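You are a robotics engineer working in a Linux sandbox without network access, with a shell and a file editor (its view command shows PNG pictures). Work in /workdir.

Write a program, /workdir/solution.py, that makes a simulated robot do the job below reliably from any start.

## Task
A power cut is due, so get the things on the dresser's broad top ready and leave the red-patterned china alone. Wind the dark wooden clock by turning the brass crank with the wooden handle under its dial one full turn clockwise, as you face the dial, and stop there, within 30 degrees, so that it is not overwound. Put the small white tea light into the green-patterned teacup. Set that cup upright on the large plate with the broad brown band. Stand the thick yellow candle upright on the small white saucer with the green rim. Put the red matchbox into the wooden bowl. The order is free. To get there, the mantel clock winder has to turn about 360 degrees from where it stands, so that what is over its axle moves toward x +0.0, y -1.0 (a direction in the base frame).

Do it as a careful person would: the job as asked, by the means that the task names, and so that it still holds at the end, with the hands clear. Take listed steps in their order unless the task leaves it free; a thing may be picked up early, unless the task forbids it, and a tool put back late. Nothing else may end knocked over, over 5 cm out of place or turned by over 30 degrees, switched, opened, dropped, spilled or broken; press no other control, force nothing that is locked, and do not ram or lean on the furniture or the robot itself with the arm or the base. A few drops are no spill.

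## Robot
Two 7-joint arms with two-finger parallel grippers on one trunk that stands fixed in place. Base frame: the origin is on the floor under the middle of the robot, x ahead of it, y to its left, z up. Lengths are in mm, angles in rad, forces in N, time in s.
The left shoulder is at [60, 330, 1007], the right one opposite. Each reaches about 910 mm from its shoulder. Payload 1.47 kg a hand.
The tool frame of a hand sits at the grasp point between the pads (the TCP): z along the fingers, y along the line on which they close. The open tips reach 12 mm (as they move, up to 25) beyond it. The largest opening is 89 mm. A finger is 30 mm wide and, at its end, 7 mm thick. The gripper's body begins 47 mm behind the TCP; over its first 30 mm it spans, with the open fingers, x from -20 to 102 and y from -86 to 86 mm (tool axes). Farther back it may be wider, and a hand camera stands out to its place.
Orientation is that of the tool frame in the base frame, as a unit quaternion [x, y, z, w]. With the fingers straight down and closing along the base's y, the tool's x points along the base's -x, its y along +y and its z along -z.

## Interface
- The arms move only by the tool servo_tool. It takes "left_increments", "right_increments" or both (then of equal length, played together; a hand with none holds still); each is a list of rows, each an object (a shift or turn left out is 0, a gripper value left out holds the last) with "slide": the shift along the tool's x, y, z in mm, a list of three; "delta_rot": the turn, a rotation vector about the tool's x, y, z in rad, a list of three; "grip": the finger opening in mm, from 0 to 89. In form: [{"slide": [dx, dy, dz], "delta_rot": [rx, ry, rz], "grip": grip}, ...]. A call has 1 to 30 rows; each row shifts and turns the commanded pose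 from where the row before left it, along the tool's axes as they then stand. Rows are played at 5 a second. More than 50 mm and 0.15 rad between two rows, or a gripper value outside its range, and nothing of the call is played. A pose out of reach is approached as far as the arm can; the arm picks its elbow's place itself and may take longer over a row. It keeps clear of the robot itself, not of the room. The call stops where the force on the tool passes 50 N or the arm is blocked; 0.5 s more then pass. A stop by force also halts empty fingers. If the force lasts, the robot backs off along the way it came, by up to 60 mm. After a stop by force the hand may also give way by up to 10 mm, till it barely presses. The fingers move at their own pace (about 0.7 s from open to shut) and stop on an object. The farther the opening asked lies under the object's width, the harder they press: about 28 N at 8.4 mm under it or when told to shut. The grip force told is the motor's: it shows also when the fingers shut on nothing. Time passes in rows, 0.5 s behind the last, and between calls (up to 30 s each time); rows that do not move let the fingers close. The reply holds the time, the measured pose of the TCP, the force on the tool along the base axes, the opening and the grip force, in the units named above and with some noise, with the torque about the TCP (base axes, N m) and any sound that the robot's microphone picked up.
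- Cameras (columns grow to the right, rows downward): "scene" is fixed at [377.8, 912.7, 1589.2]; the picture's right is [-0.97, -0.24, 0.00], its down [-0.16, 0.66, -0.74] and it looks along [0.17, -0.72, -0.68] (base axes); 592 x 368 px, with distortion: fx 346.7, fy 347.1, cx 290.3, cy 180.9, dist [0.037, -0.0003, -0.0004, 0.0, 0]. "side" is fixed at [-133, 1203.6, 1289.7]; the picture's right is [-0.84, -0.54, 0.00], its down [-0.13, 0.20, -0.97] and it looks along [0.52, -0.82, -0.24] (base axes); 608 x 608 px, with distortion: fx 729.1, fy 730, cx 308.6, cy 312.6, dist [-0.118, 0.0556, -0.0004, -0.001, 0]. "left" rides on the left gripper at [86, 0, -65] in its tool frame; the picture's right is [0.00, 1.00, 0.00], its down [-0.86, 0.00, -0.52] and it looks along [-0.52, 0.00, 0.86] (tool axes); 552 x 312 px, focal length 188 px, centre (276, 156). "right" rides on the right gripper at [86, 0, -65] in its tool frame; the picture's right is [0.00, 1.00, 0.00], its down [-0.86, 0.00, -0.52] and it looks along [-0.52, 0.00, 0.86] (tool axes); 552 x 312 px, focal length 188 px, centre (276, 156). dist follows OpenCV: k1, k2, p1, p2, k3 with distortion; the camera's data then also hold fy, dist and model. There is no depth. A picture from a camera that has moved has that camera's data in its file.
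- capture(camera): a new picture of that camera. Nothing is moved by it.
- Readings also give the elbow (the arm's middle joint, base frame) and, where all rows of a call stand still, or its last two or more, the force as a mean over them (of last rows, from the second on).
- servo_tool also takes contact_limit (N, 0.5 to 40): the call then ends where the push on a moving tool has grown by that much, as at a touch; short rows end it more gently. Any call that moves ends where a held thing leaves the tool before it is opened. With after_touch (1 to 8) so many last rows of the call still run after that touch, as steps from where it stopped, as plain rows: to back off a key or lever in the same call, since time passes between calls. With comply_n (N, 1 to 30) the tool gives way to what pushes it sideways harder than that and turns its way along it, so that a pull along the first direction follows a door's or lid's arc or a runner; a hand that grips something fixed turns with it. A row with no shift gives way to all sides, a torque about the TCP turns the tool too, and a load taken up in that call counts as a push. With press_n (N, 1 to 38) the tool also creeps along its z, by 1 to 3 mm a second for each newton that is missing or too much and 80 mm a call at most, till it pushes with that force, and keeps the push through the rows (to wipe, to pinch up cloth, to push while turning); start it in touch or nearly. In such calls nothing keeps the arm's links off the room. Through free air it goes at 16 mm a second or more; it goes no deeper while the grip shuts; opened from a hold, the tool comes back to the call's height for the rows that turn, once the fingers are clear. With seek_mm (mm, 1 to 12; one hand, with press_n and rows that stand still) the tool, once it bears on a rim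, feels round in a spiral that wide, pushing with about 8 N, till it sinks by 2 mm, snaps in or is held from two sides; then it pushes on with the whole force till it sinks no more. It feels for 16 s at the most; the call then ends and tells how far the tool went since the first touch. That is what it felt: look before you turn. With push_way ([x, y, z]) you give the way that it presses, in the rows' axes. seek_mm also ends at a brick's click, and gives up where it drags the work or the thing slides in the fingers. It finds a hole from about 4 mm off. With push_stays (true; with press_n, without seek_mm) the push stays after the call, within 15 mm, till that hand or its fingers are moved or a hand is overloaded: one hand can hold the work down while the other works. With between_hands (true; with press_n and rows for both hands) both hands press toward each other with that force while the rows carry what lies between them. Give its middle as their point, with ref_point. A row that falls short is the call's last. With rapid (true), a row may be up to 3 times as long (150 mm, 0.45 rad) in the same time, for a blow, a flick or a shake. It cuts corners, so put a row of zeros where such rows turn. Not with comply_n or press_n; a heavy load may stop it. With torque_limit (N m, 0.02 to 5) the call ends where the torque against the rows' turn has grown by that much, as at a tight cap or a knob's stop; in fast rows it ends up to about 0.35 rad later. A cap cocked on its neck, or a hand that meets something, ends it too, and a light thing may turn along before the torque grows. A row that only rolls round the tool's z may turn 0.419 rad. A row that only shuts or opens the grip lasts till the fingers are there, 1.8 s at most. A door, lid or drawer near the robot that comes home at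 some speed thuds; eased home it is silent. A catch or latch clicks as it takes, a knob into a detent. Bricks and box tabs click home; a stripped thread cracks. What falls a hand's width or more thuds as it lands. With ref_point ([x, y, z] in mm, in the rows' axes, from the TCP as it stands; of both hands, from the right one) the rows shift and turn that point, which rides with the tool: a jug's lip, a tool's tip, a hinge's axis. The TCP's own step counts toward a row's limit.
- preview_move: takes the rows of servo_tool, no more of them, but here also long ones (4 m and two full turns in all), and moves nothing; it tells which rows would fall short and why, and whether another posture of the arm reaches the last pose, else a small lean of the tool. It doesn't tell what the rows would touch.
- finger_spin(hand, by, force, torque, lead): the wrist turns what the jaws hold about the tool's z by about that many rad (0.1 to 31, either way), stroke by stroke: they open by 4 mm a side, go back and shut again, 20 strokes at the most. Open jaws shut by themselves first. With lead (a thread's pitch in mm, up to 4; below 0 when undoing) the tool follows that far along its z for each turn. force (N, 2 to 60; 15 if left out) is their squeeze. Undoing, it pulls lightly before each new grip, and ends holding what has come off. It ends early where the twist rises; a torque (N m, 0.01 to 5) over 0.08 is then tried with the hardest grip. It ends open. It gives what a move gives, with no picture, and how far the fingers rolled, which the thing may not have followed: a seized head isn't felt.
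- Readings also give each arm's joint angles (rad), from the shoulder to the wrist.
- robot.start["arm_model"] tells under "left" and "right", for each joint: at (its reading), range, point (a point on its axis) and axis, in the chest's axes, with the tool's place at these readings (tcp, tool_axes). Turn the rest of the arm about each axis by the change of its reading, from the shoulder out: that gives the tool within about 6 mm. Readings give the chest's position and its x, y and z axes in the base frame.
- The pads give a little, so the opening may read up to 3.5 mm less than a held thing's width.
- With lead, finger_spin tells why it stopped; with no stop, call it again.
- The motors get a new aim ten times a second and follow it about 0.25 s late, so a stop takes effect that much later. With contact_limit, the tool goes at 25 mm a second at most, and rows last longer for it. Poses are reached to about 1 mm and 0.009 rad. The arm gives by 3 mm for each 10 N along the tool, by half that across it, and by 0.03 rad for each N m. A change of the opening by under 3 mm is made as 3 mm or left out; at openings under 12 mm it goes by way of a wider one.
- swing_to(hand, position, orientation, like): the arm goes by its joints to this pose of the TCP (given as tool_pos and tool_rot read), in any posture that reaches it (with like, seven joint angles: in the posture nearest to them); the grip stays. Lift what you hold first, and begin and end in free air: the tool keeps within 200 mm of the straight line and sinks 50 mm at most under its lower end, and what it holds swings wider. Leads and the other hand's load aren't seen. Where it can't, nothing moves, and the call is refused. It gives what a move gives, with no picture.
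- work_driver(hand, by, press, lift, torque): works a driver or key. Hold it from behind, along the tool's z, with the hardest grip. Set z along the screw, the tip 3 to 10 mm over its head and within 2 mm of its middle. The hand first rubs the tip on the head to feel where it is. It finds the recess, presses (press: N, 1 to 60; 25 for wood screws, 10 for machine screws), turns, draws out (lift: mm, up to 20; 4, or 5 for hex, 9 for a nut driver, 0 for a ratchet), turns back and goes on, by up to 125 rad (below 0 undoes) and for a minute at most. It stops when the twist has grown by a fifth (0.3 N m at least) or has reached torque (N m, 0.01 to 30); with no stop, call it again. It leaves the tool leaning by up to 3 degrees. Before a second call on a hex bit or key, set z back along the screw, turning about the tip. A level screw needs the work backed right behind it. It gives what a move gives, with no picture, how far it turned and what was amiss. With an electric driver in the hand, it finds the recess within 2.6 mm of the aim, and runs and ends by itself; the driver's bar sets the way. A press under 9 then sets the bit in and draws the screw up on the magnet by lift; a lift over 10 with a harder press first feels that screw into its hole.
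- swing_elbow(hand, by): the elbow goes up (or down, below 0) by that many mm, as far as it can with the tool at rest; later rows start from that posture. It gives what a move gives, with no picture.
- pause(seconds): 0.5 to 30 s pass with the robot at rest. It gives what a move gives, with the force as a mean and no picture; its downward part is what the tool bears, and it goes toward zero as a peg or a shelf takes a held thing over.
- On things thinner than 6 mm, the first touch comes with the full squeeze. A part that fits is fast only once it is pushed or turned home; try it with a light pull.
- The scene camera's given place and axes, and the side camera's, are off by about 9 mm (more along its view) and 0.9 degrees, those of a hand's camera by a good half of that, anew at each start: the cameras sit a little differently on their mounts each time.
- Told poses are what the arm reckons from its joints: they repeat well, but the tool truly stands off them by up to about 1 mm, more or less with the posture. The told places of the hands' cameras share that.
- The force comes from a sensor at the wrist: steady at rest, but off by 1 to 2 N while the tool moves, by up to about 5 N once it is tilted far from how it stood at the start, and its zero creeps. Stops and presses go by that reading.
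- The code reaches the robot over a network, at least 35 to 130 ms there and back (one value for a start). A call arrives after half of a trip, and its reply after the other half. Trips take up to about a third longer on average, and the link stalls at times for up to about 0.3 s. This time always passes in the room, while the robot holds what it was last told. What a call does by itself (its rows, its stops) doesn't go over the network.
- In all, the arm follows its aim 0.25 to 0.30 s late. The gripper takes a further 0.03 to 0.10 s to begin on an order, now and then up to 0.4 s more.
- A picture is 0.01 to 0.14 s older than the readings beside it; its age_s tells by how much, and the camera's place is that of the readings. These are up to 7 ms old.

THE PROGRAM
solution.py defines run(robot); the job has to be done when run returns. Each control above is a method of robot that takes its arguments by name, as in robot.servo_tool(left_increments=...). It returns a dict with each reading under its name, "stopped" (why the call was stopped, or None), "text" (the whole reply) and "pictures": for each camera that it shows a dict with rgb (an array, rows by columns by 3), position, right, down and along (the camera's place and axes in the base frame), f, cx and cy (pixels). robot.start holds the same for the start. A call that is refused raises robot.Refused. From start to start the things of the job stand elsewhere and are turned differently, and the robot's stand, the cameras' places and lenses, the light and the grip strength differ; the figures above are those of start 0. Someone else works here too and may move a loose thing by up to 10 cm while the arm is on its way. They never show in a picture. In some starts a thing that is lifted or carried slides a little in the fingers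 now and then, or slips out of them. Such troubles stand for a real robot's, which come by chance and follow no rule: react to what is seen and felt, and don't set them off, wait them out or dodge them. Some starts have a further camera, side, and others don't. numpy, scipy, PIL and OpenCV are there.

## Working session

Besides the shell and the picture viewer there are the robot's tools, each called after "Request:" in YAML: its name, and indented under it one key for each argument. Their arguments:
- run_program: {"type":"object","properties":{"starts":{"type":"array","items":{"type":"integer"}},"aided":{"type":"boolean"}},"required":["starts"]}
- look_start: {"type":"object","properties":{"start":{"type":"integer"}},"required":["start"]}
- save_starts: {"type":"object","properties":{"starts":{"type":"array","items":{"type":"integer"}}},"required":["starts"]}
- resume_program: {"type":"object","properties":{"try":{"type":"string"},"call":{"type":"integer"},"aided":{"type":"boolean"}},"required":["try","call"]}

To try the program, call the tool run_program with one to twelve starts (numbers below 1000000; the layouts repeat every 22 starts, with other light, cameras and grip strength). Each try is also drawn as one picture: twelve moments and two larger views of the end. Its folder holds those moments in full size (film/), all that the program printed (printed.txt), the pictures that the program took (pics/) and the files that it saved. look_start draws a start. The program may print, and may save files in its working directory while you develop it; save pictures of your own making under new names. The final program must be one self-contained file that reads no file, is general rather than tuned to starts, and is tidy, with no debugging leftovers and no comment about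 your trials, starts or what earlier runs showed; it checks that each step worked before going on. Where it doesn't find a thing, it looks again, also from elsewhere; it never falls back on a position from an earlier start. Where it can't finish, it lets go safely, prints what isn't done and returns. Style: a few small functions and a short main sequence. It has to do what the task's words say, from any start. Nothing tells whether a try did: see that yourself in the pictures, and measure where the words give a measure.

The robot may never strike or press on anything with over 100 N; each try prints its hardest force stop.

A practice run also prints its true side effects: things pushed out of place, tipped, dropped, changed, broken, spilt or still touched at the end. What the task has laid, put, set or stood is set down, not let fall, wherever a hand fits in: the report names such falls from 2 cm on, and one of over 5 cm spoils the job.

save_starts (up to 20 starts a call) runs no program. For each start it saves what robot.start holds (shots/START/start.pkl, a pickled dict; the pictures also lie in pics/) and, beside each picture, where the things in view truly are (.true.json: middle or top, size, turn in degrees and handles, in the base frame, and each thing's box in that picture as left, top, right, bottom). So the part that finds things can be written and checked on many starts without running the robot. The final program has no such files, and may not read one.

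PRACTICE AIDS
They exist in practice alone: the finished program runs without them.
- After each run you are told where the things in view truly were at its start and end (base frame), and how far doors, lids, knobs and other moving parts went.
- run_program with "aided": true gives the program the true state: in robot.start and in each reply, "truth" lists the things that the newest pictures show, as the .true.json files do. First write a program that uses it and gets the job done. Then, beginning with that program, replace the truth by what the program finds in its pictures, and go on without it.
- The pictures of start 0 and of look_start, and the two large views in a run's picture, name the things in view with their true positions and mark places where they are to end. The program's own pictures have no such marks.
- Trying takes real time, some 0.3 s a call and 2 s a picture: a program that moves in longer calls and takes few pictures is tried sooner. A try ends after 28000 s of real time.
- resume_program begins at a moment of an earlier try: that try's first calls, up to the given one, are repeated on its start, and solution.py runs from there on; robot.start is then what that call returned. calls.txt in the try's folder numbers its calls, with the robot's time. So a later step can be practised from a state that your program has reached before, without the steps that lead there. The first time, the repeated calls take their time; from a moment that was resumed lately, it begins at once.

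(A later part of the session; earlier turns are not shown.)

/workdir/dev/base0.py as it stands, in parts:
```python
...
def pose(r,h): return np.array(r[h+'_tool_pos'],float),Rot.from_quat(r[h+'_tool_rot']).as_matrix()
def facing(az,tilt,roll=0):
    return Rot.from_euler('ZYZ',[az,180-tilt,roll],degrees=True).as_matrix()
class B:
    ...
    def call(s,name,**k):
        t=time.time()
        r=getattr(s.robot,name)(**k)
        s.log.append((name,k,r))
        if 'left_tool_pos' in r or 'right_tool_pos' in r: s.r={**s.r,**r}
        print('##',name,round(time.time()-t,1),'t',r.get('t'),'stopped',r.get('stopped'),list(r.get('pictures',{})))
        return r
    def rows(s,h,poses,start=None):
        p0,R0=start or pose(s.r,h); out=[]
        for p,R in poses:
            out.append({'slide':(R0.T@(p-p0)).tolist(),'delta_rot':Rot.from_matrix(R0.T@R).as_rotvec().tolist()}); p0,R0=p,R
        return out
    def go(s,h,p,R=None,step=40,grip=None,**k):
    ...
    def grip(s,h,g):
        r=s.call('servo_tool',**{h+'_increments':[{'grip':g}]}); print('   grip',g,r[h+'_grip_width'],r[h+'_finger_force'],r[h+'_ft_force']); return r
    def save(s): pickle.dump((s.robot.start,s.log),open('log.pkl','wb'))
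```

Request:
run_program:
  starts: [0]
  aided: true

```text
start 0: the program ran to its end; ended at 39 s after 47 calls; force stops 0; side effects: none; picture: runs/003_start0/film.png
truly, at the start (base frame, mm): mantel clock winder middle [484.0, 580.0, 951.0], turned to 0.0 degrees (shut 0.0, open 360.0); tea light middle [517.0, 312.0, 907.0], turned 176.0 degrees; teacup middle [586.0, 187.0, 932.0], turned 10.0 degrees; brown-rimmed plate middle [589.0, -7.0, 908.0], turned 177.0 degrees; candle middle [614.0, -219.0, 945.0], turned 108.0 degrees; saucer middle [575.0, 185.0, 905.0], turned 8.0 degrees; matchbox middle [855.0, -141.0, 908.0], turned 25.0 degrees; wooden dish middle [876.0, 141.0, 923.0], turned 169.0 degrees; mantel clock middle [580.0, 580.0, 1022.0], turned -90.0 degrees; pencil middle [702.0, 500.0, 993.0], turned 180.0 degrees; pencil middle [715.0, 487.0, 993.0], turned -90.0 degrees; pencil middle [715.0, 513.0, 993.0], turned 90.0 degrees; pencil middle [728.0, 500.0, 993.0], turned 0.0 degrees; pencil vase middle [715.0, 500.0, 963.0], turned 0.0 degrees
truly, at the end (base frame, mm): mantel clock winder middle [484.0, 580.0, 951.0], turned to 0.0 degrees (shut 0.0, open 360.0); tea light middle [615.0, 291.0, 907.0], turned 175.0 degrees; teacup middle [586.0, 187.0, 932.0], turned 10.0 degrees; brown-rimmed plate middle [589.0, -7.0, 908.0], turned 177.0 degrees; candle middle [614.0, -219.0, 945.0], turned 108.0 degrees; saucer middle [575.0, 185.0, 905.0], turned 8.0 degrees; matchbox middle [855.0, -141.0, 908.0], turned 25.0 degrees; wooden dish middle [876.0, 141.0, 923.0], turned 169.0 degrees; mantel clock middle [580.0, 580.0, 1022.0], turned -90.0 degrees; pencil middle [702.0, 500.0, 993.0], turned 180.0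 degrees; pencil middle [715.0, 487.0, 993.0], turned -90.0 degrees; pencil middle [715.0, 513.0, 993.0], turned 90.0 degrees; pencil middle [728.0, 500.0, 993.0], turned 0.0 degrees; pencil vase middle [715.0, 500.0, 963.0], turned 0.0 degrees; dresser right drawer middle [683.0, 8.0, 769.0], slid to 0.0 (shut 0.0, open 336.0); saucer middle [915.0, -113.0, 1176.0], turned -71.0 degrees
truly, parts that move: mantel clock winder turns from 0 (shut) to 360 (open) degrees: 0 at the start, 0 to 0 on the way, 0 at the end; dresser left drawer slides from 0 (shut) to 336 (open) mm: 0 at the start, 0 to 0 on the way, 0 at the end; dresser right drawer slides from 0 (shut) to 336 (open) mm: 0 at the start, 0 to 0 on the way, 0 at the end
[0.2, 0.2, -0.1] 88.8
## capture 0.4 t None stopped None ['left']
## capture 0.7 t None stopped None ['side']
## servo_tool 1.2 t 16.5 stopped None []
   err [-0.2 -0.1  0.3] [ 0.006  0.    -0.002] [-0.944, -0.883, 1.227, 2.44, 1.176, 0.588, 2.697] [2.8, 0.1, 1.0] 88.8
## capture 0.6 t None stopped None ['left']
## servo_tool 1.2 t 18.6 stopped None []
   err [0.2 0.9 0.2] [-0.008 -0.002 -0.002] [-2.028, -0.869, 1.862, 1.435, 1.072, 0.869, 2.705] [2.0, 0.6, 1.0] 88.8
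## capture 0.4 t None stopped None ['left']
## capture 0.7 t None stopped None ['side']
## capture 0.5 t None stopped None ['scene']
## servo_tool 1.7 t 21.3 stopped None []
   err [ 0.3  0.3 -1.2] [ 0.006 -0.008  0.01 ] [-1.415, -0.593, 0.916, 1.766, 0.476, 1.74, 2.628] [0.0, -0.1, -0.2] 88.8
## servo_tool 1.7 t 23.8 stopped None []
   err [ 0.9 -0.1  1.1] [ 0.002  0.002 -0.   ] [0.665, 0.552, -0.187, 1.11, 0.096, 1.491, -2.642] [0.0, 0.2, 0.4] 88.8
## capture 0.6 t None stopped None ['right']
## servo_tool 1.3 t 25.8 stopped None []
   err [-1.2  0.2 -1. ] [-0.007 -0.005  0.007] [0.557, -0.155, -0.291, 2.082, -0.169, 0.869, -2.787] [0.4, -0.1, 0.3] 88.8
## capture 0.4 t None stopped None ['right']
## servo_tool 1.0 t 27.2 stopped None []
   err [ 0.1  0.5 -1.2] [ 0.004 -0.    -0.009] [0.628, 0.023, -0.159, 1.873, -0.321, 0.798, -2.506] [0.2, -0.5, 0.0] 88.8
## capture 0.4 t None stopped None ['right']
## servo_tool 1.5 t 29.7 stopped None []
   err [-0.4 -0.4  0.7] [0.001 0.005 0.002] [0.506, 0.621, -0.223, 1.332, -0.126, 0.634, -2.697] [0.0, 0.0, -0.2] 88.8
## capture 0.6 t None stopped None ['right']
## capture 0.8 t None stopped None ['side']
## servo_tool 1.2 t 31.4 stopped None []
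   err [-0.1 -0.4 -1.4] [-0.002 -0.007 -0.001] [0.674, 0.017, -0.208, 1.887, -0.323, 0.78, -2.499] [-0.3, -0.4, -0.4] 88.8
## servo_tool 1.7 t 34.0 stopped None []
   err [-0.5  0.9  0. ] [-0.003  0.006 -0.   ] [0.581, -0.421, 0.042, 2.464, -1.63, 0.569, -1.241] [0.1, -0.1, 0.2] 88.8
## capture 0.5 t None stopped None ['right']
## servo_tool 0.8 t 35.3 stopped None []
   grip 60 60.0 0.1 [0.1, -0.1, 0.1]
## capture 0.6 t None stopped None ['right']
## servo_tool 0.7 t 36.3 stopped None []
   grip 38 38.0 0.1 [0.1, -0.2, 0.0]
## capture 0.4 t None stopped None ['right']
## servo_tool 0.7 t 37.4 stopped None []
   grip 20 20.0 0.1 [0.3, 0.0, 0.2]
## capture 0.4 t None stopped None ['right']
## servo_tool 0.8 t 38.4 stopped None []
   grip 0 0.0 22.5 [0.2, -0.1, -0.1]
## capture 0.4 t None stopped None ['right']
```

```bash
cd /workdir/runs/003_start0; ls . pics film; head -c 6000 printed.txt; head -20 calls.txt
```

```text
.:
calls.txt
film
film.png
log.pkl
pics
printed.txt
solution.py

film:
00_0s.png
01_5s.png
02_5s.png
03_11s.png
04_17s.png
05_19s.png
06_19s.png
07_24s.png
08_30s.png
09_35s.png
10_35s.png
11_39s.png

pics:
000_left.json
000_left.png
000_right.json
000_right.png
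000_scene.json
000_scene.png
000_side.json
000_side.png
002_left.json
002_left.png
006_left.json
006_left.png
007_side.json
007_side.png
010_left.json
010_left.png
012_left.json
012_left.png
014_left.json
014_left.png
016_left.json
016_left.png
021_left.json
021_left.png
022_side.json
022_side.png
025_left.json
025_left.png
027_left.json
027_left.png
028_side.json
028_side.png
029_scene.json
029_scene.png
033_right.json
033_right.png
035_right.json
035_right.png
037_right.json
037_right.png
040_right.json
040_right.png
041_side.json
041_side.png
044_right.json
044_right.png
047_right.json
047_right.png
049_right.json
049_right.png
051_right.json
051_right.png
053_right.json
053_right.png
['Refused', 'start']
## servo_tool 0.8 t 1.2 stopped None []
   err [0.  0.5 0.1] [ 0.002 -0.002 -0.   ] [-1.299, -0.531, 0.517, 1.923, 0.255, 1.686, 2.33] [-0.1, -0.1, 0.1] 88.8
t: 1.2
left_tool_pos: [350.0, 500.5, 1150.1]
left_tool_rot: [0.0, 1.0, -0.001, 0.001]
left_ft_force: [-0.1, -0.1, 0.1]
left_ft_torque: [0.01, -0.01, 0.01]
left_grip_width: 88.8
left_finger_force: 0.0
left_joint angles: [-1.299, -0.531, 0.517, 1.923, 0.255, 1.686, 2.33]
left_elbow: [55.9, 218.2, 1283.1]
right_tool_pos: [319.4, 23.4, 1151.6]
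right_tool_rot: [0.0, 1.0, -0.001, 0.0]
right_ft_force: [-0.1, -0.1, 0.0]
right_ft_torque: [0.02, -0.01, 0.0]
right_grip_width: 88.8
right_finger_force: 0.1
right_joint angles: [0.85, -0.094, 0.082, 1.614, 0.007, 1.623, -2.21]
right_elbow: [73.0, -309.2, 1303.9]
left joints allow a turn about the tool's z of: [6.283, -1.745]
chest position: [0.0, -0.0, 1007.0]
chest axes: [[1.0, 0.0, 0.0], [0.0, 1.0, 0.0001], [0.0, -0.0001, 1.0]]
['stopped', 'text', 't', 'left_tool_pos', 'left_tool_rot', 'left_ft_force', 'left_ft_torque', 'left_grip_width', 'left_finger_force', 'left_joint angles', 'left_elbow', 'right_tool_pos', 'right_tool_rot', 'right_ft_force', 'right_ft_torque', 'right_grip_width', 'right_finger_force', 'right_joint angles', 'right_elbow', "left joints allow a turn about the tool's z of", 'chest position', 'chest axes', 'truth', 'pictures']
## capture 0.4 t None stopped None ['left']
taken
['stopped', 'text', 'taken', 'truth', 'pictures']
## preview_move 0.3 t None stopped None []
left hand would fall short: row 1 (row 1: the arm is stretched; short by 420.0 mm and 0.0 rad; no clear posture reaches the last pose from here)
['stopped', 'text', 'left hand would fall short', 'truth', 'pictures']
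## pause 0.6 t 2.4 stopped None []
t: 2.4
left_tool_pos: [350.3, 500.5, 1150.3]
left_tool_rot: [-0.001, 1.0, 0.0, 0.0]
left_ft_force: [0.0, 0.1, 0.1]
left_mean force: [0.16, 0.07, -0.03]
left_ft_torque: [-0.02, 0.0, 0.01]
left_grip_width: 88.8
left_finger_force: 0.1
left_joint angles: [-1.299, -0.531, 0.517, 1.923, 0.255, 1.686, 2.33]
left_elbow: [55.9, 218.2, 1283.1]
right_tool_pos: [319.3, 23.5, 1151.6]
right_tool_rot: [0.0, 1.0, -0.001, 0.0]
right_ft_force: [0.0, -0.1, 0.0]
right_mean force: [0.04, 0.03, 0.01]
right_ft_torque: [0.01, 0.0, 0.0]
right_grip_width: 88.8
right_finger_force: 0.1
right_joint angles: [0.85, -0.094, 0.082, 1.614, 0.007, 1.623, -2.21]
right_elbow: [73.0, -309.2, 1303.9]
chest position: [0.0, 0.1, 1007.0]
chest axes: [[1.0, 0.0, 0.0], [0.0, 1.0, 0.0], [0.0, 0.0, 1.0]]
## swing_to 1.1 t 4.0 stopped None []
t: 4.0
left_tool_pos: [399.7, 580.1, 1050.1]
left_tool_rot: [-0.001, 0.965, -0.002, 0.261]
left_ft_force: [1.9, -0.1, 0.8]
left_ft_torque: [0.0, 0.31, -0.03]
left_grip_width: 88.8
left_finger_force: 0.1
left_joint angles: [-1.164, -0.499, 0.305, 2.386, 0.668, 0.981, 1.963]
left_elbow: [35.9, 235.1, 1287.9]
right_tool_pos: [319.4, 23.5, 1151.6]
right_tool_rot: [0.0, 1.0, -0.001, 0.0]
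right_ft_force: [0.1, 0.1, 0.1]
right_ft_torque: [-0.01, 0.01, 0.01]
right_grip_width: 88.8
right_finger_force: 0.0
right_joint angles: [0.85, -0.094, 0.082, 1.614, 0.007, 1.623, -2.21]
right_elbow: [73.0, -309.2, 1303.9]
chest position: [0.0, 0.1, 1007.0]
chest axes: [[1.0, 0.0, 0.0], [0.0, 1.0, 0.0], [0.0, 0.0, 1.0]]
## capture 0.4 t None stopped None ['left']
## capture 0.7 t None stopped None ['side']
## servo_tool 0.5 t 5.1 stopped None []
   err [-0.1  0.1  0.2] [-0.003  0.006  0.003] [-1.126, -0.394, 0.368, 2.47, 0.724, 0.773, 1.922] [2.2, -0.2, 1.3] 88.8
## capture 0.5 t None stopped None ['left']
## servo_tool 0.7 t 6.8 stopped None []
   err [-0.4  0.  -0.5] [-0.002 -0.003 -0.002] [-1.22, -0.768, 0.632, 2.519, 0.571, 0.979, 2.754] [1.6, -0.2, 0.2] 88.8
## capture 0.4 t None stopped None ['left']
## servo_tool 0.7 t 8.4 stopped None []
   err [ 0.3  0.3 -0.1] [0.004 0.    0.004] [-1.162, -0.524, 0.768, 2.133, 0.361, 1.414, 2.613] [0.2, 0.1, -0.3] 88.8
## capture 0.3 t None stopped None ['left']
## servo_tool 0.7 t 9.9 stopped None []
   err [0.  0.2 0.9] [0.    0.006 0.002] [-1.503, -0.316, 1.433, 2.079, 0.346, 1.136, 2.909] [-0.2, 0.5, 0.1] 88.8
## capture 0.4 t None stopped None ['left']
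## servo_tool 0.6 t 11.0 stopped None []
   err [-0.1  0.  -0.7] [-0.002 -0.008  0.   ] [-1.44, -0.394, 1.292, 1.962, 0.393, 1.306, 2.868] [0.0, 0.3, 0.0] 88.8
## servo_tool 1.3 t 13.2 stopped None []
   err [-0.4  0.4 -0.1] [-0.002  0.002  0.   ] [0.632, -0.415, -0.291, 1.899, -0.115, 1.644, -2.787] [0.0, 0.3, -0.1] 88.8
## servo_tool 0.9 t 14.6 stopped None []
   err [ 0.7  0.3 -0.2] [-0.004  0.006 -0.004] [-1.789, -0.653, 1.672, 1.607, 0.648, 1.485, 2.986] [0.2, 0.2, -0.1] 88.8
## capture 0.4 t None stopped None ['left']
## capture 0.7 t None stopped None ['side']
## servo_tool 1.2 t 16.5 stopped None []
   err [-0.2 -0.1  0.3] [ 0.006  0.    -0.002] [-0.944, -0.883, 1.227, 2.44, 1.176, 0.588, 2.697] [2.8, 0.1, 1.0] 88.8
## capture 0.6 t None stopped None ['left']
## servo_tool 1.2 t 18.6 stopped None []
   err [0.2 0.9 0.2] [-0.008 -0.002 -0.002] [-2.028, -0.869, 1.862, 1.435, 1.072, 0.869, 2.705] [2.0, 0.6, 1.0] 88.8
## capture 0.4 t None stopped None ['left']
## capture 0.7 t None stopped None ['side']
## capture 0.5 t None stopped None ['scene']
## servo_tool 1.7 t 21.3 stopped None []
   err [ 0.3  0.3 -1.2] [ 0.006 -0.008  0.01 ] [-1.415, -0.593, 0.916, 1.766, 0.476, 1.74, 2.628] [0.0, -0.1, -0.2] 88.8
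## servo_tool 1.7 t 23.8 stopped None []
   err [ 0.9 -0.1  1.1] [ 0.002  0.002 -0.   ] [0.665, 0.552, -0.187, 1.11, 0.096, 1.491, -2.642] [0.0, 0.2, 0.4] 88.8
## capture 0.6 t None stopped None ['right']
## servo_tool 1.3 t 25.8 stopped None []
   err [-1.2  0.2 -1. ] [-0.007 -0.005  0.007] [0.557, -0.155, -0.291, 2.082, -0.169, 0.869, -2.787] [0.4, -0.1, 0.3] 88.8
## capture 0.4 t None stopped None ['right']
## servo_tool 1.0 t 27.2 stopped None []
   err [ 0.1  0.5 -1.2] [ 0.004 -0.    -0.009] [0.628, 0.023, -0.159, 1.873, -0.321, 0.798, -2.506] [0.2, -0.5, 0.0] 88.8
## capt1 1.2 s servo_tool
2 1.3 s capture
3 1.3 s preview_move
4 2.4 s pause
5 4.0 s swing_to
6 4.0 s capture
7 4.1 s capture
8 5.1 s servo_tool
9 5.2 s capture
10 6.8 s servo_tool
11 6.8 s capture
12 8.4 s servo_tool
13 8.5 s capture
14 9.9 s servo_tool
15 10.0 s capture
16 11.0 s servo_tool
17 13.2 s servo_tool
18 14.6 s servo_tool
19 14.6 s capture
20 14.7 s capture
```

View /workdir/runs/003_start0/film.png

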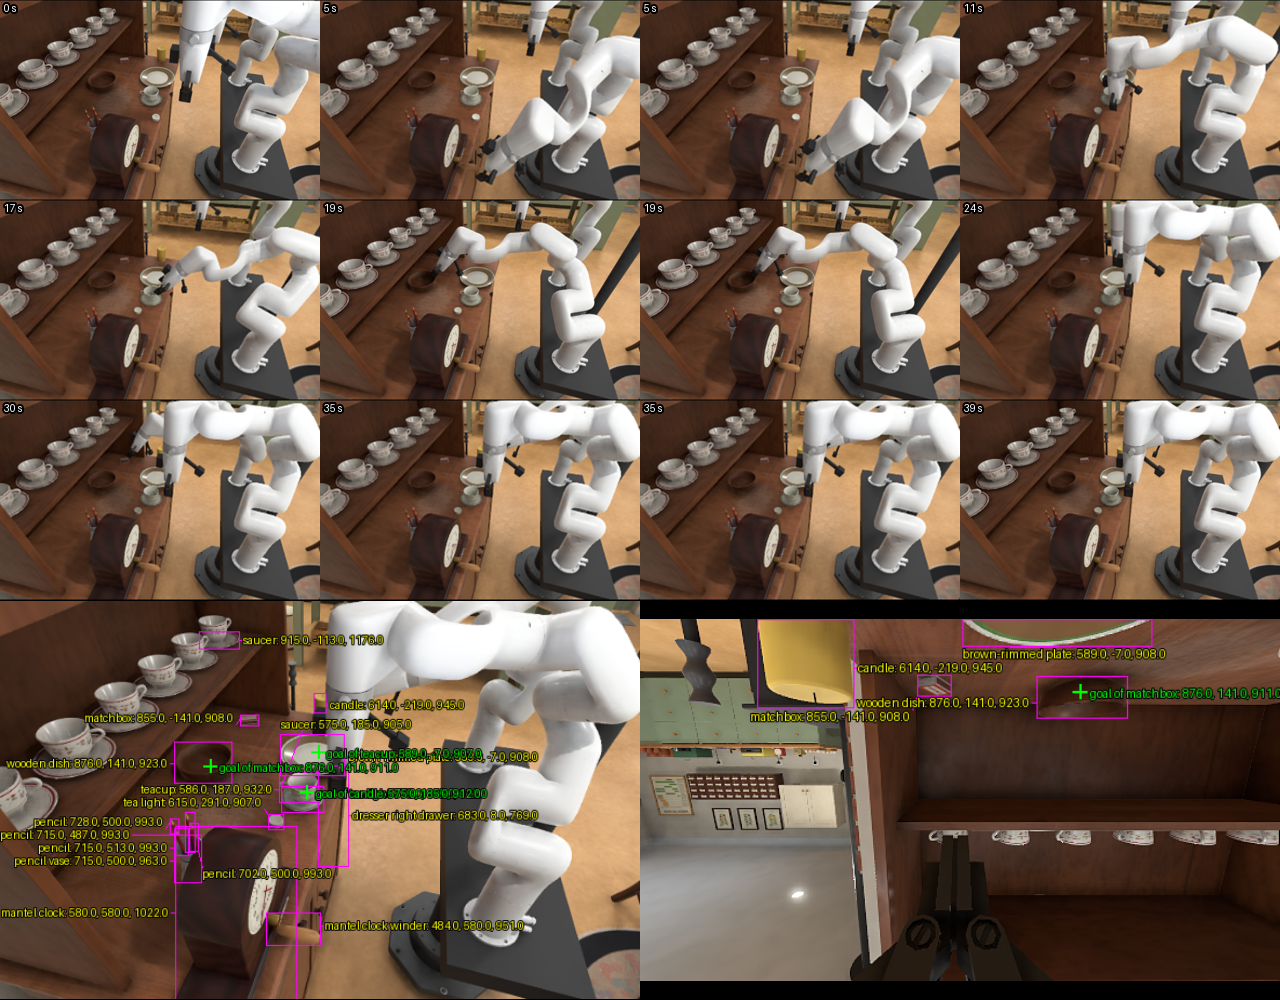

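```bash
cd /workdir; cat > dev/sheet.py <<'E'
import cv2,sys,glob,numpy as np,os
out=sys.argv[1];cols=int(sys.argv[2]);sc=float(sys.argv[3])
ims=[]
for f in sys.argv[4:]:
    im=cv2.imread(f); im=cv2.resize(im,None,fx=sc,fy=sc,interpolation=cv2.INTER_CUBIC if sc>1 else cv2.INTER_AREA)
    cv2.putText(im,os.path.basename(f)[:-4],(4,14),0,.45,(0,255,255),1); ims.append(im)
h=max(i.shape[0] for i in ims);w=max(i.shape[1] for i in ims)
ims=[cv2.copyMakeBorder(i,0,h-i.shape[0],0,w-i.shape[1],0) for i in ims]
while len(ims)%cols: ims.append(ims[0]*0)
cv2.imwrite(out,np.vstack([np.hstack(ims[i:i+cols]) for i in range(0,len(ims),cols)]))
E
cd runs/003_start0/pics; python3 /workdir/dev/sheet.py /workdir/dev/o.png 3 1 006_left.png 01*_left.png 02*_left.png 03*_right.png 040_right.png 047_right.png 049_right.png 053_right.png
```

```text
(no output)
```

View /workdir/dev/o.png

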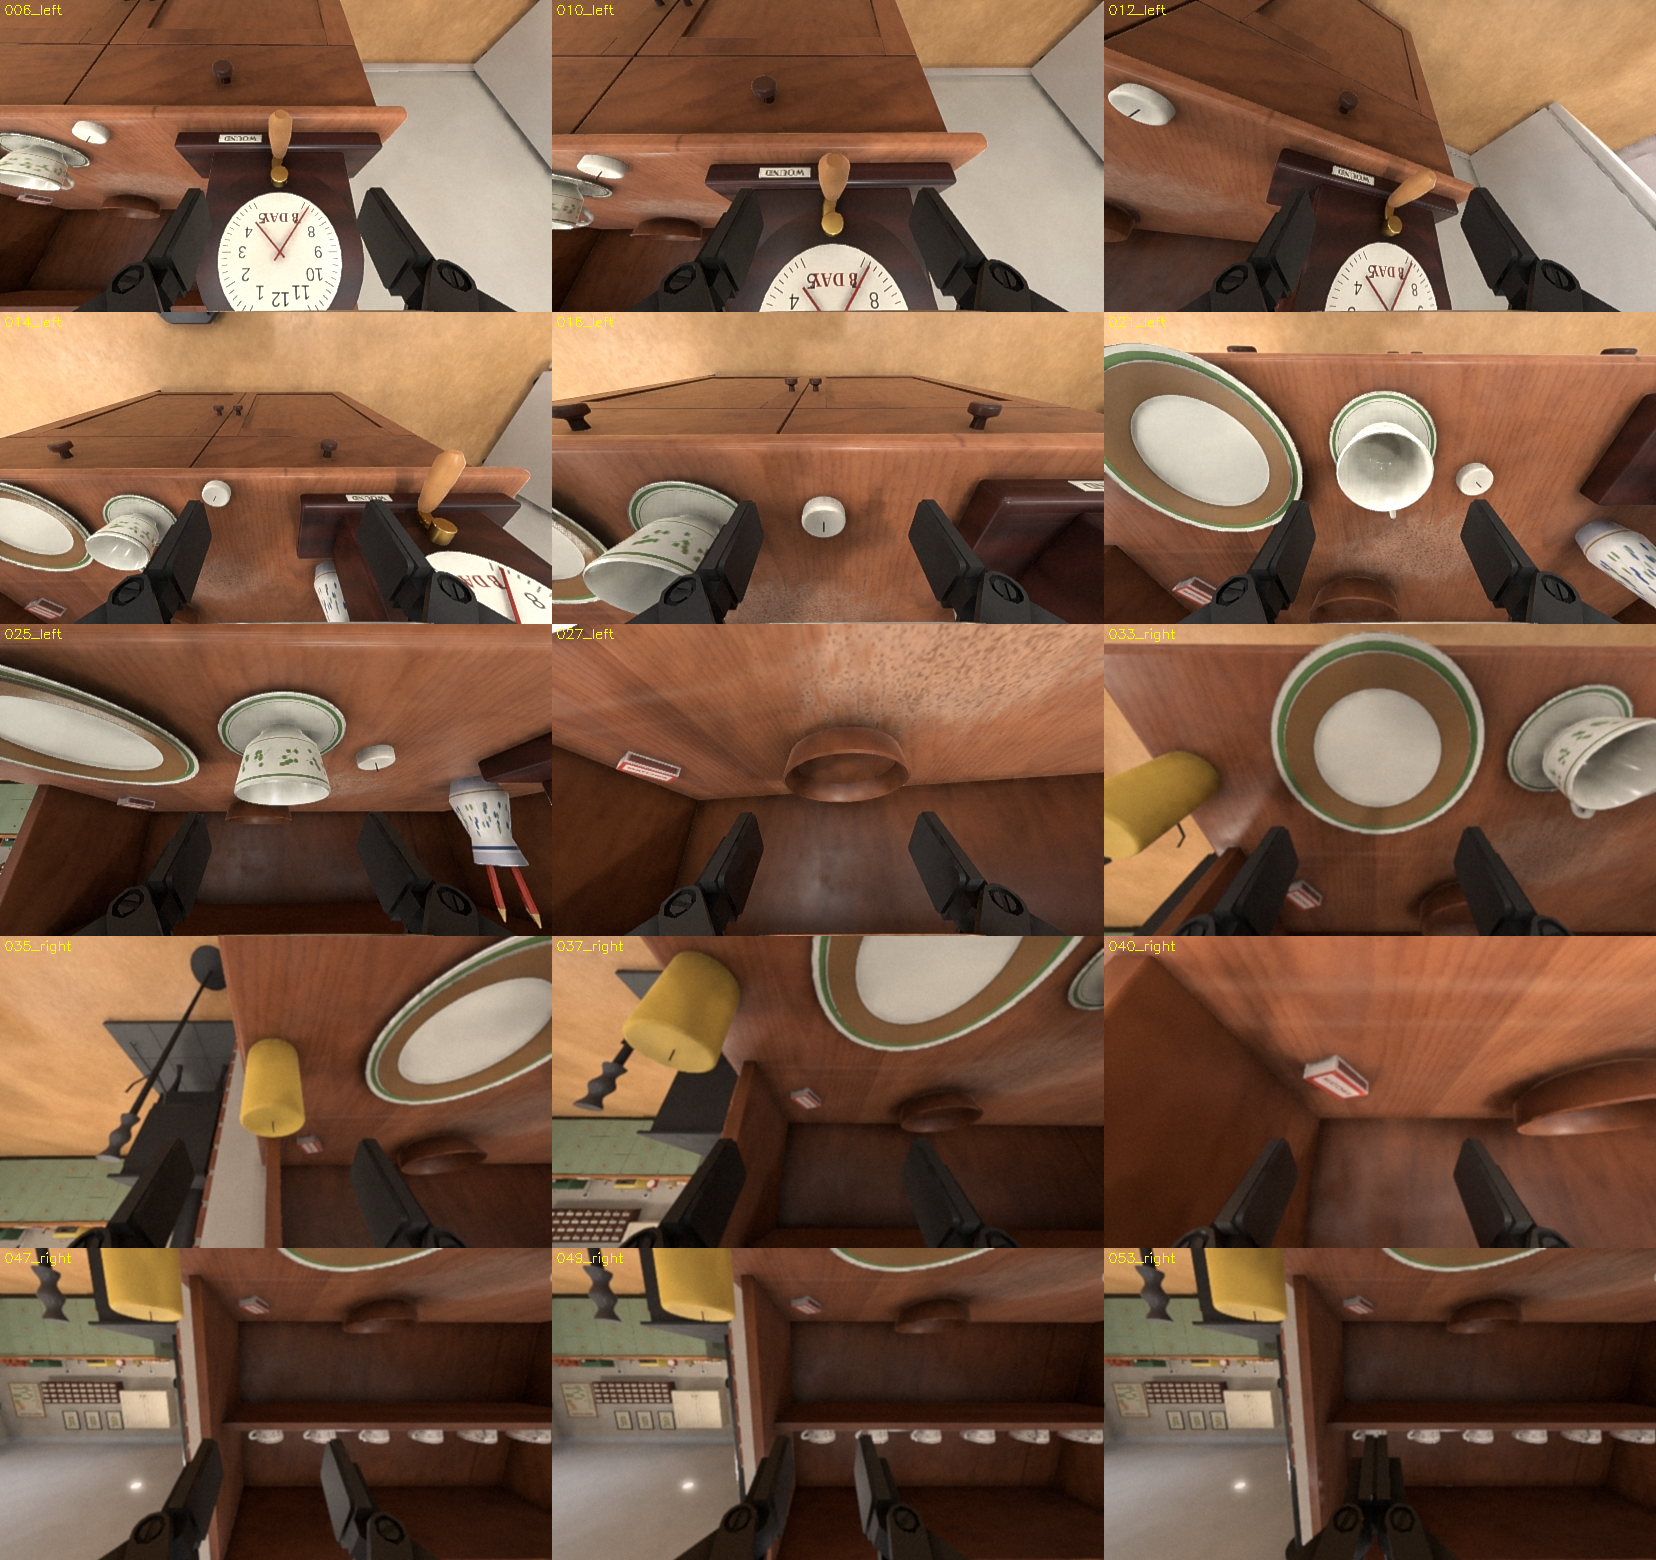

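```bash
cd /workdir; cat dev/base0.py > solution.py; cat >> solution.py <<'E'
def tr(r,name):
    return [t for t in r['truth'] if t['name']==name and t['centre'][2]<1100]
def run(robot):
    b=B(robot)
    try:
        w=tr(robot.start,'mantel clock winder')[0]; piv=np.array(w['pivot'])
        R=facing(0,60,180)
        r=b.call('swing_to',hand='left',position=(piv+[-170,0,60]).tolist(),orientation=Rot.from_matrix(R).as_quat().tolist(),like=[-1,0,0.5,2,0.5,1,-0.6]); print(r['text'])
        b.call('capture',camera='left');b.call('capture',camera='side')
        c=piv+[-72,0,0]
        b.go('left',c+[0,0,-30]-R[:,2]*50,R); b.call('capture',camera='left')
        b.go('left',c+[0,0,-30],R,grip=50,step=10); b.call('capture',camera='left');b.call('capture',camera='side')
        b.grip('left',0); b.call('capture',camera='left')
        for k in range(12):
            a=np.radians(k*30+np.arange(1,4)*10)
            poses=[(c+[0,30*np.sin(x),-30*np.cos(x)],R) for x in a]
            r=b.call('servo_tool',left_increments=b.rows('left',poses))
            c2=b.call('capture',camera='left')
            print(k*30+30,(pose(b.r,'left')[0]-poses[-1][0]).round(1),r['left_ft_force'],r['left_ft_torque'],r['left_grip_width'],[t['now'] for t in tr(c2,'mantel clock winder')],[t['centre'] for t in tr(c2,'mantel clock')], [l for l in r['text'].split('\n') if 'sound' in l or 'hear' in l])
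            if r['stopped']: break
        b.call('capture',camera='side')
        b.grip('left',50)
        b.go('left',c+[0,0,-30]-R[:,2]*80,R); b.call('capture',camera='left')
    finally: b.save()
E
```

```text
(no output)
```

Request:
run_program:
  starts: [0]
  aided: true

```text
start 0: the program ran to its end; ended at 28 s after 38 calls; force stops 0; side effects: none; picture: runs/004_start0/film.png
truly, at the start (base frame, mm): mantel clock winder middle [484.0, 580.0, 951.0], turned to 0.0 degrees (shut 0.0, open 360.0); tea light middle [517.0, 312.0, 907.0], turned 176.0 degrees; teacup middle [586.0, 187.0, 932.0], turned 10.0 degrees; brown-rimmed plate middle [589.0, -7.0, 908.0], turned 177.0 degrees; candle middle [614.0, -219.0, 945.0], turned 108.0 degrees; saucer middle [575.0, 185.0, 905.0], turned 8.0 degrees; matchbox middle [855.0, -141.0, 908.0], turned 25.0 degrees; wooden dish middle [876.0, 141.0, 923.0], turned 169.0 degrees; mantel clock middle [580.0, 580.0, 1022.0], turned -90.0 degrees; pencil middle [702.0, 500.0, 993.0], turned 180.0 degrees; pencil middle [715.0, 487.0, 993.0], turned -90.0 degrees; pencil middle [715.0, 513.0, 993.0], turned 90.0 degrees; pencil middle [728.0, 500.0, 993.0], turned 0.0 degrees; pencil vase middle [715.0, 500.0, 963.0], turned 0.0 degrees
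truly, at the end (base frame, mm): mantel clock winder middle [485.0, 578.0, 951.0], turned to -5.4 degrees (shut 0.0, open 360.0); tea light middle [517.0, 312.0, 907.0], turned 176.0 degrees; teacup middle [586.0, 187.0, 932.0], turned 10.0 degrees; brown-rimmed plate middle [589.0, -7.0, 908.0], turned 177.0 degrees; candle middle [614.0, -219.0, 945.0], turned 108.0 degrees; saucer middle [575.0, 185.0, 905.0], turned 8.0 degrees; matchbox middle [855.0, -141.0, 908.0], turned 25.0 degrees; wooden dish middle [876.0, 141.0, 923.0], turned 169.0 degrees; mantel clock middle [581.0, 576.0, 1022.0], turned -93.0 degrees; pencil middle [702.0, 500.0, 993.0], turned 180.0 degrees; pencil middle [715.0, 513.0, 993.0], turned 90.0 degrees; pencil vase middle [715.0, 500.0, 963.0], turned 0.0 degrees; pencil middle [715.0, 487.0, 993.0], turned -90.0 degrees; pencil middle [728.0, 500.0, 993.0], turned 0.0 degrees; dresser left drawer middle [683.0, 492.0, 769.0], slid to 0.0 (shut 0.0, open 336.0)
truly, parts that move: mantel clock winder turns from 0 (shut) to 360 (open) degrees: 0 at the start, -19.9 to 10.6 on the way, -5.4 at the end; dresser left drawer slides from 0 (shut) to 336 (open) mm: 0 at the start, 0 to 0 on the way, 0 at the end
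ped None []
## capture 0.5 t None stopped None ['left']
30 [ 0.3 -7.5 -4.5] [3.5, -9.9, -3.5] [0.27, 0.45, -0.28] 24.4 [8.7] [[579.0, 582.0, 1022.0]] []
## servo_tool 1.1 t 12.5 stopped None []
## capture 0.4 t None stopped None ['left']
60 [-0.8 -0.3 -5.7] [4.3, -7.6, -12.1] [0.21, 0.67, -0.88] 24.4 [10.6] [[582.0, 593.0, 1025.0]] []
## servo_tool 1.0 t 13.7 stopped None []
## capture 0.4 t None stopped None ['left']
90 [1.8 0.5 0.3] [9.8, -5.2, -12.7] [0.07, 0.61, -0.8] 25.2 [10.0] [[591.0, 597.0, 1030.0]] []
## servo_tool 1.0 t 15.0 stopped None []
## capture 0.4 t None stopped None ['left']
120 [-0.2  1.8  0.8] [10.4, -2.6, -11.8] [-0.01, 0.51, -0.55] 24.8 [7.7] [[594.0, 599.0, 1033.0]] []
## servo_tool 1.0 t 16.3 stopped None []
## capture 0.6 t None stopped None ['left']
150 [-1.3  5.1  2.3] [10.7, 3.1, -10.5] [0.0, 0.57, 0.14] 24.4 [7.0] [[596.0, 598.0, 1035.0]] []
## servo_tool 1.0 t 17.5 stopped None []
## capture 0.4 t None stopped None ['left']
180 [-3.9  5.9  2.4] [3.6, 7.5, -5.9] [-0.07, 0.59, 0.55] 24.4 [7.3] [[595.0, 589.0, 1036.0]] []
## servo_tool 0.7 t 18.8 stopped None []
## capture 0.4 t None stopped None ['left']
210 [-2.5  1.6  0.4] [-0.3, 8.7, -4.1] [0.05, 0.67, 0.93] 25.2 [4.8] [[595.0, 575.0, 1035.0]] []
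## servo_tool 0.8 t 20.1 stopped None []
## capture 0.4 t None stopped None ['left']
240 [-2.7 -1.2  0.2] [-7.3, 5.7, -2.9] [0.07, 0.7, 0.93] 26.4 [-6.7] [[590.0, 568.0, 1033.0]] []
## servo_tool 0.8 t 21.4 stopped None []
## capture 0.6 t None stopped None ['left']
270 [ 0.3 -3.3 -0.9] [-5.6, 1.6, -4.7] [0.04, 0.44, 0.64] 26.0 [-15.3] [[587.0, 562.0, 1030.0]] []
## servo_tool 0.8 t 22.7 stopped None []
## capture 0.3 t None stopped None ['left']
300 [ 2.  -2.4 -2.2] [-3.0, -0.1, -8.0] [-0.04, 0.35, 0.22] 24.8 [-19.7] [[582.0, 564.0, 1025.0]] []
## servo_tool 0.8 t 23.9 stopped None []
## capture 0.4 t None stopped None ['left']
330 [ 3.7 -7.4  2.4] [1.1, -9.6, -3.2] [0.13, 0.59, -0.25] 24.4 [-19.9] [[581.0, 567.0, 1022.0]] []
## servo_tool 0.8 t 25.2 stopped None []
## capture 0.4 t None stopped None ['left']
360 [ 3.3 -1.8  2.3] [5.2, -11.7, 0.4] [0.34, 0.59, -0.45] 24.4 [-5.6] [[581.0, 576.0, 1022.0]] []
## capture 0.7 t None stopped None ['side']
## servo_tool 0.7 t 27.0 stopped None []
   grip 50 50.0 0.1 [4.3, -0.1, 1.2]
## servo_tool 0.8 t 28.2 stopped None []
   err [-2.5  5.8  0.4] [ 0.023  0.003 -0.024] [-0.124, -0.677, -0.705, 2.773, 1.164, 0.332, -1.868] [4.2, -0.2, 0.8] 50.0
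## capture 0.3 t None stopped None ['left']
```

```bash
cd /workdir/runs/004_start0/; head -40 printed.txt | cut -c1-220; cd pics; ls | grep png | tr '\n' ' '; python3 - <<'E'
import cv2,glob,numpy as np
L=sorted(glob.glob('*_left.png'));S=sorted(glob.glob('*_side.png'))
a=[cv2.imread(f) for f in L[1:4]+[L[4],L[10],L[-1]]]
s=[cv2.resize(cv2.imread(f)[160:500,0:400],(552,470)) for f in S[1:4]]
cv2.imwrite('/workdir/dev/o.png',np.vstack([np.hstack(a[:3]),np.hstack(a[3:]),np.hstack(s)]))
E
```

```text
## swing_to 3.1 t 5.4 stopped None []
t: 5.4
left_tool_pos: [360.3, 579.9, 1034.3]
left_tool_rot: [0.866, -0.001, 0.5, -0.001]
left_ft_force: [4.3, 0.0, 1.0]
left_ft_torque: [-0.02, 0.45, -0.08]
left_grip_width: 88.8
left_finger_force: 0.1
left_joint angles: [-0.396, -0.798, -0.539, 2.78, 0.874, 0.534, -1.585]
left_elbow: [-114.9, 285.9, 1244.1]
right_tool_pos: [319.4, 23.5, 1151.6]
right_tool_rot: [0.0, 1.0, -0.001, 0.0]
right_ft_force: [0.1, 0.0, -0.2]
right_ft_torque: [0.01, 0.01, 0.01]
right_grip_width: 88.8
right_finger_force: 0.1
right_joint angles: [0.85, -0.094, 0.082, 1.614, 0.007, 1.623, -2.21]
right_elbow: [73.0, -309.2, 1303.9]
chest position: [0.0, 0.1, 1007.0]
chest axes: [[1.0, 0.0, 0.0], [0.0, 1.0, 0.0], [0.0, 0.0, 1.0]]
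## capture 0.6 t None stopped None ['left']
## capture 0.7 t None stopped None ['side']
## servo_tool 0.8 t 6.9 stopped None []
   err [-0.4  0.1 -0.4] [-0.001  0.     0.002] [0.058, -0.585, -0.799, 2.707, 1.354, 0.295, -2.051] [3.7, -0.1, 1.0] 88.8
## capture 0.3 t None stopped None ['left']
## servo_tool 1.0 t 8.7 stopped None []
   err [0.2 0.5 0.7] [-0.001  0.     0.002] [0.269, -0.36, -0.939, 2.573, 1.705, 0.365, -2.321] [4.1, 0.2, 1.0] 50.0
## capture 0.4 t None stopped None ['left']
## capture 0.7 t None stopped None ['side']
## servo_tool 0.7 t 9.8 stopped None []
   grip 0 24.4 27.4 [4.1, 0.2, 0.7]
## capture 0.4 t None stopped None ['left']
## servo_tool 1.0 t 11.1 stopped None []
## capture 0.5 t None stopped None ['left']
30 [ 0.3 -7.5 -4.5] [3.5, -9.9, -3.5] [0.27, 0.45, -0.28] 24.4 [8.7] [[579.0, 582.0, 1022.0]] []
## servo_tool 1.1 t 12.5 stopped None []
## capture 0.4 t None stopped None ['left']
60 [-0.8 -0.3 -5.7] [4.3, -7.6, -12.1] [0.21, 0.67, -0.88] 24.4 [10.6] [[582.0, 593.0, 1025.0]] []
## servo_tool 1.0 t 13.7 stopped None []
## capture 0.4 t None stopped None ['left']
000_left.png 000_right.png 000_scene.png 000_side.png 003_left.png 004_side.png 006_left.png 008_left.png 009_side.png 011_left.png 014_left.png 016_left.png 018_left.png 020_left.png 023_left.png 025_left.png 027_left.png 029_left.png 032_left.png 034_left.png 036_left.png 038_left.png 039_side.png 043_left.png 
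```

View /workdir/dev/o.png

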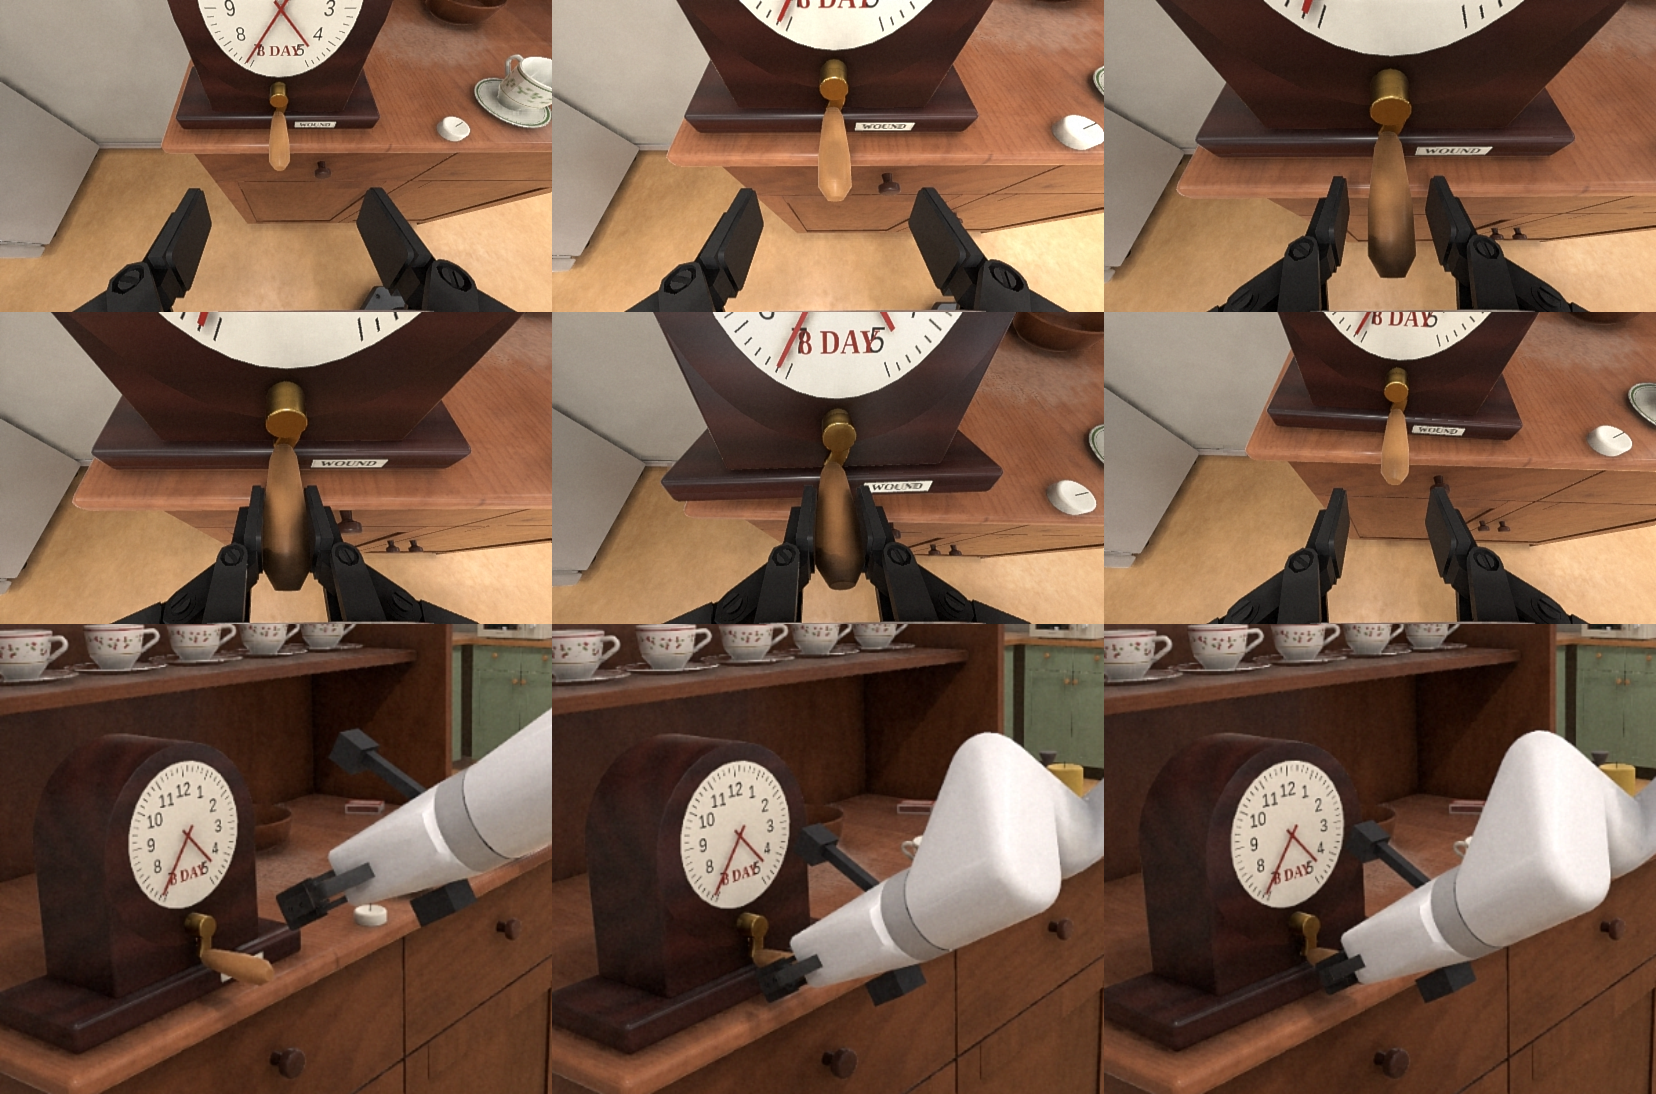

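```bash
cd /workdir; cat dev/base0.py > solution.py; cat >> solution.py <<'E'
def tr(r,name):
    return [t for t in r['truth'] if t['name']==name and t['centre'][2]<1100]
def run(robot):
    b=B(robot)
    try:
        w=tr(robot.start,'mantel clock winder')[0]; piv=np.array(w['pivot'])
        R=facing(0,72,180)
        b.grip('left',0)
        r=b.call('swing_to',hand='left',position=(piv+[-160,0,40]).tolist(),orientation=Rot.from_matrix(R).as_quat().tolist(),like=[-1,0,0.5,2,0.5,1,-0.6]); print(r['left_joint angles'])
        b.call('capture',camera='left');b.call('capture',camera='side')
        c=piv+[-85,0,4]
        def at(deg):
            x=np.radians(deg); t=np.array([0,np.cos(x),np.sin(x)])
            return c+[0,30*np.sin(x),-30*np.cos(x)]-t*(12.5+9*abs(t[1])+15*abs(t[2]))
        b.go('left',at(-25)+[-60,0,0],R)
        b.go('left',at(-25),R,step=10); b.call('capture',camera='left');b.call('capture',camera='side')
        for k in range(-1,12):
            a=k*30+np.arange(1,7)*5
            poses=[(at(x),R) for x in a]
            r=b.call('servo_tool',left_increments=b.rows('left',poses))
            c2=b.call('capture',camera='left')
            print(k*30+30,(pose(b.r,'left')[0]-poses[-1][0]).round(1),r['left_ft_force'],r['left_ft_torque'],r['left_grip_width'],[t['now'] for t in tr(c2,'mantel clock winder')],[t['centre'] for t in tr(c2,'mantel clock')], [l for l in r['text'].split('\n') if 'sound' in l or 'hear' in l])
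            if r['stopped']: break
            if k in(2,8):
                b.call('capture',camera='side')
                b.go('left',at(a[-1]-25),R,step=10); b.call('pause',seconds=2)
                c2=b.call('capture',camera='left'); print('released',[t['now'] for t in tr(c2,'mantel clock winder')])
                b.go('left',at(a[-1]),R,step=5)
        b.call('capture',camera='side')
        b.go('left',at(340)-R[:,2]*80,R); b.call('capture',camera='left')
    finally: b.save()
E
```

```text
(no output)
```

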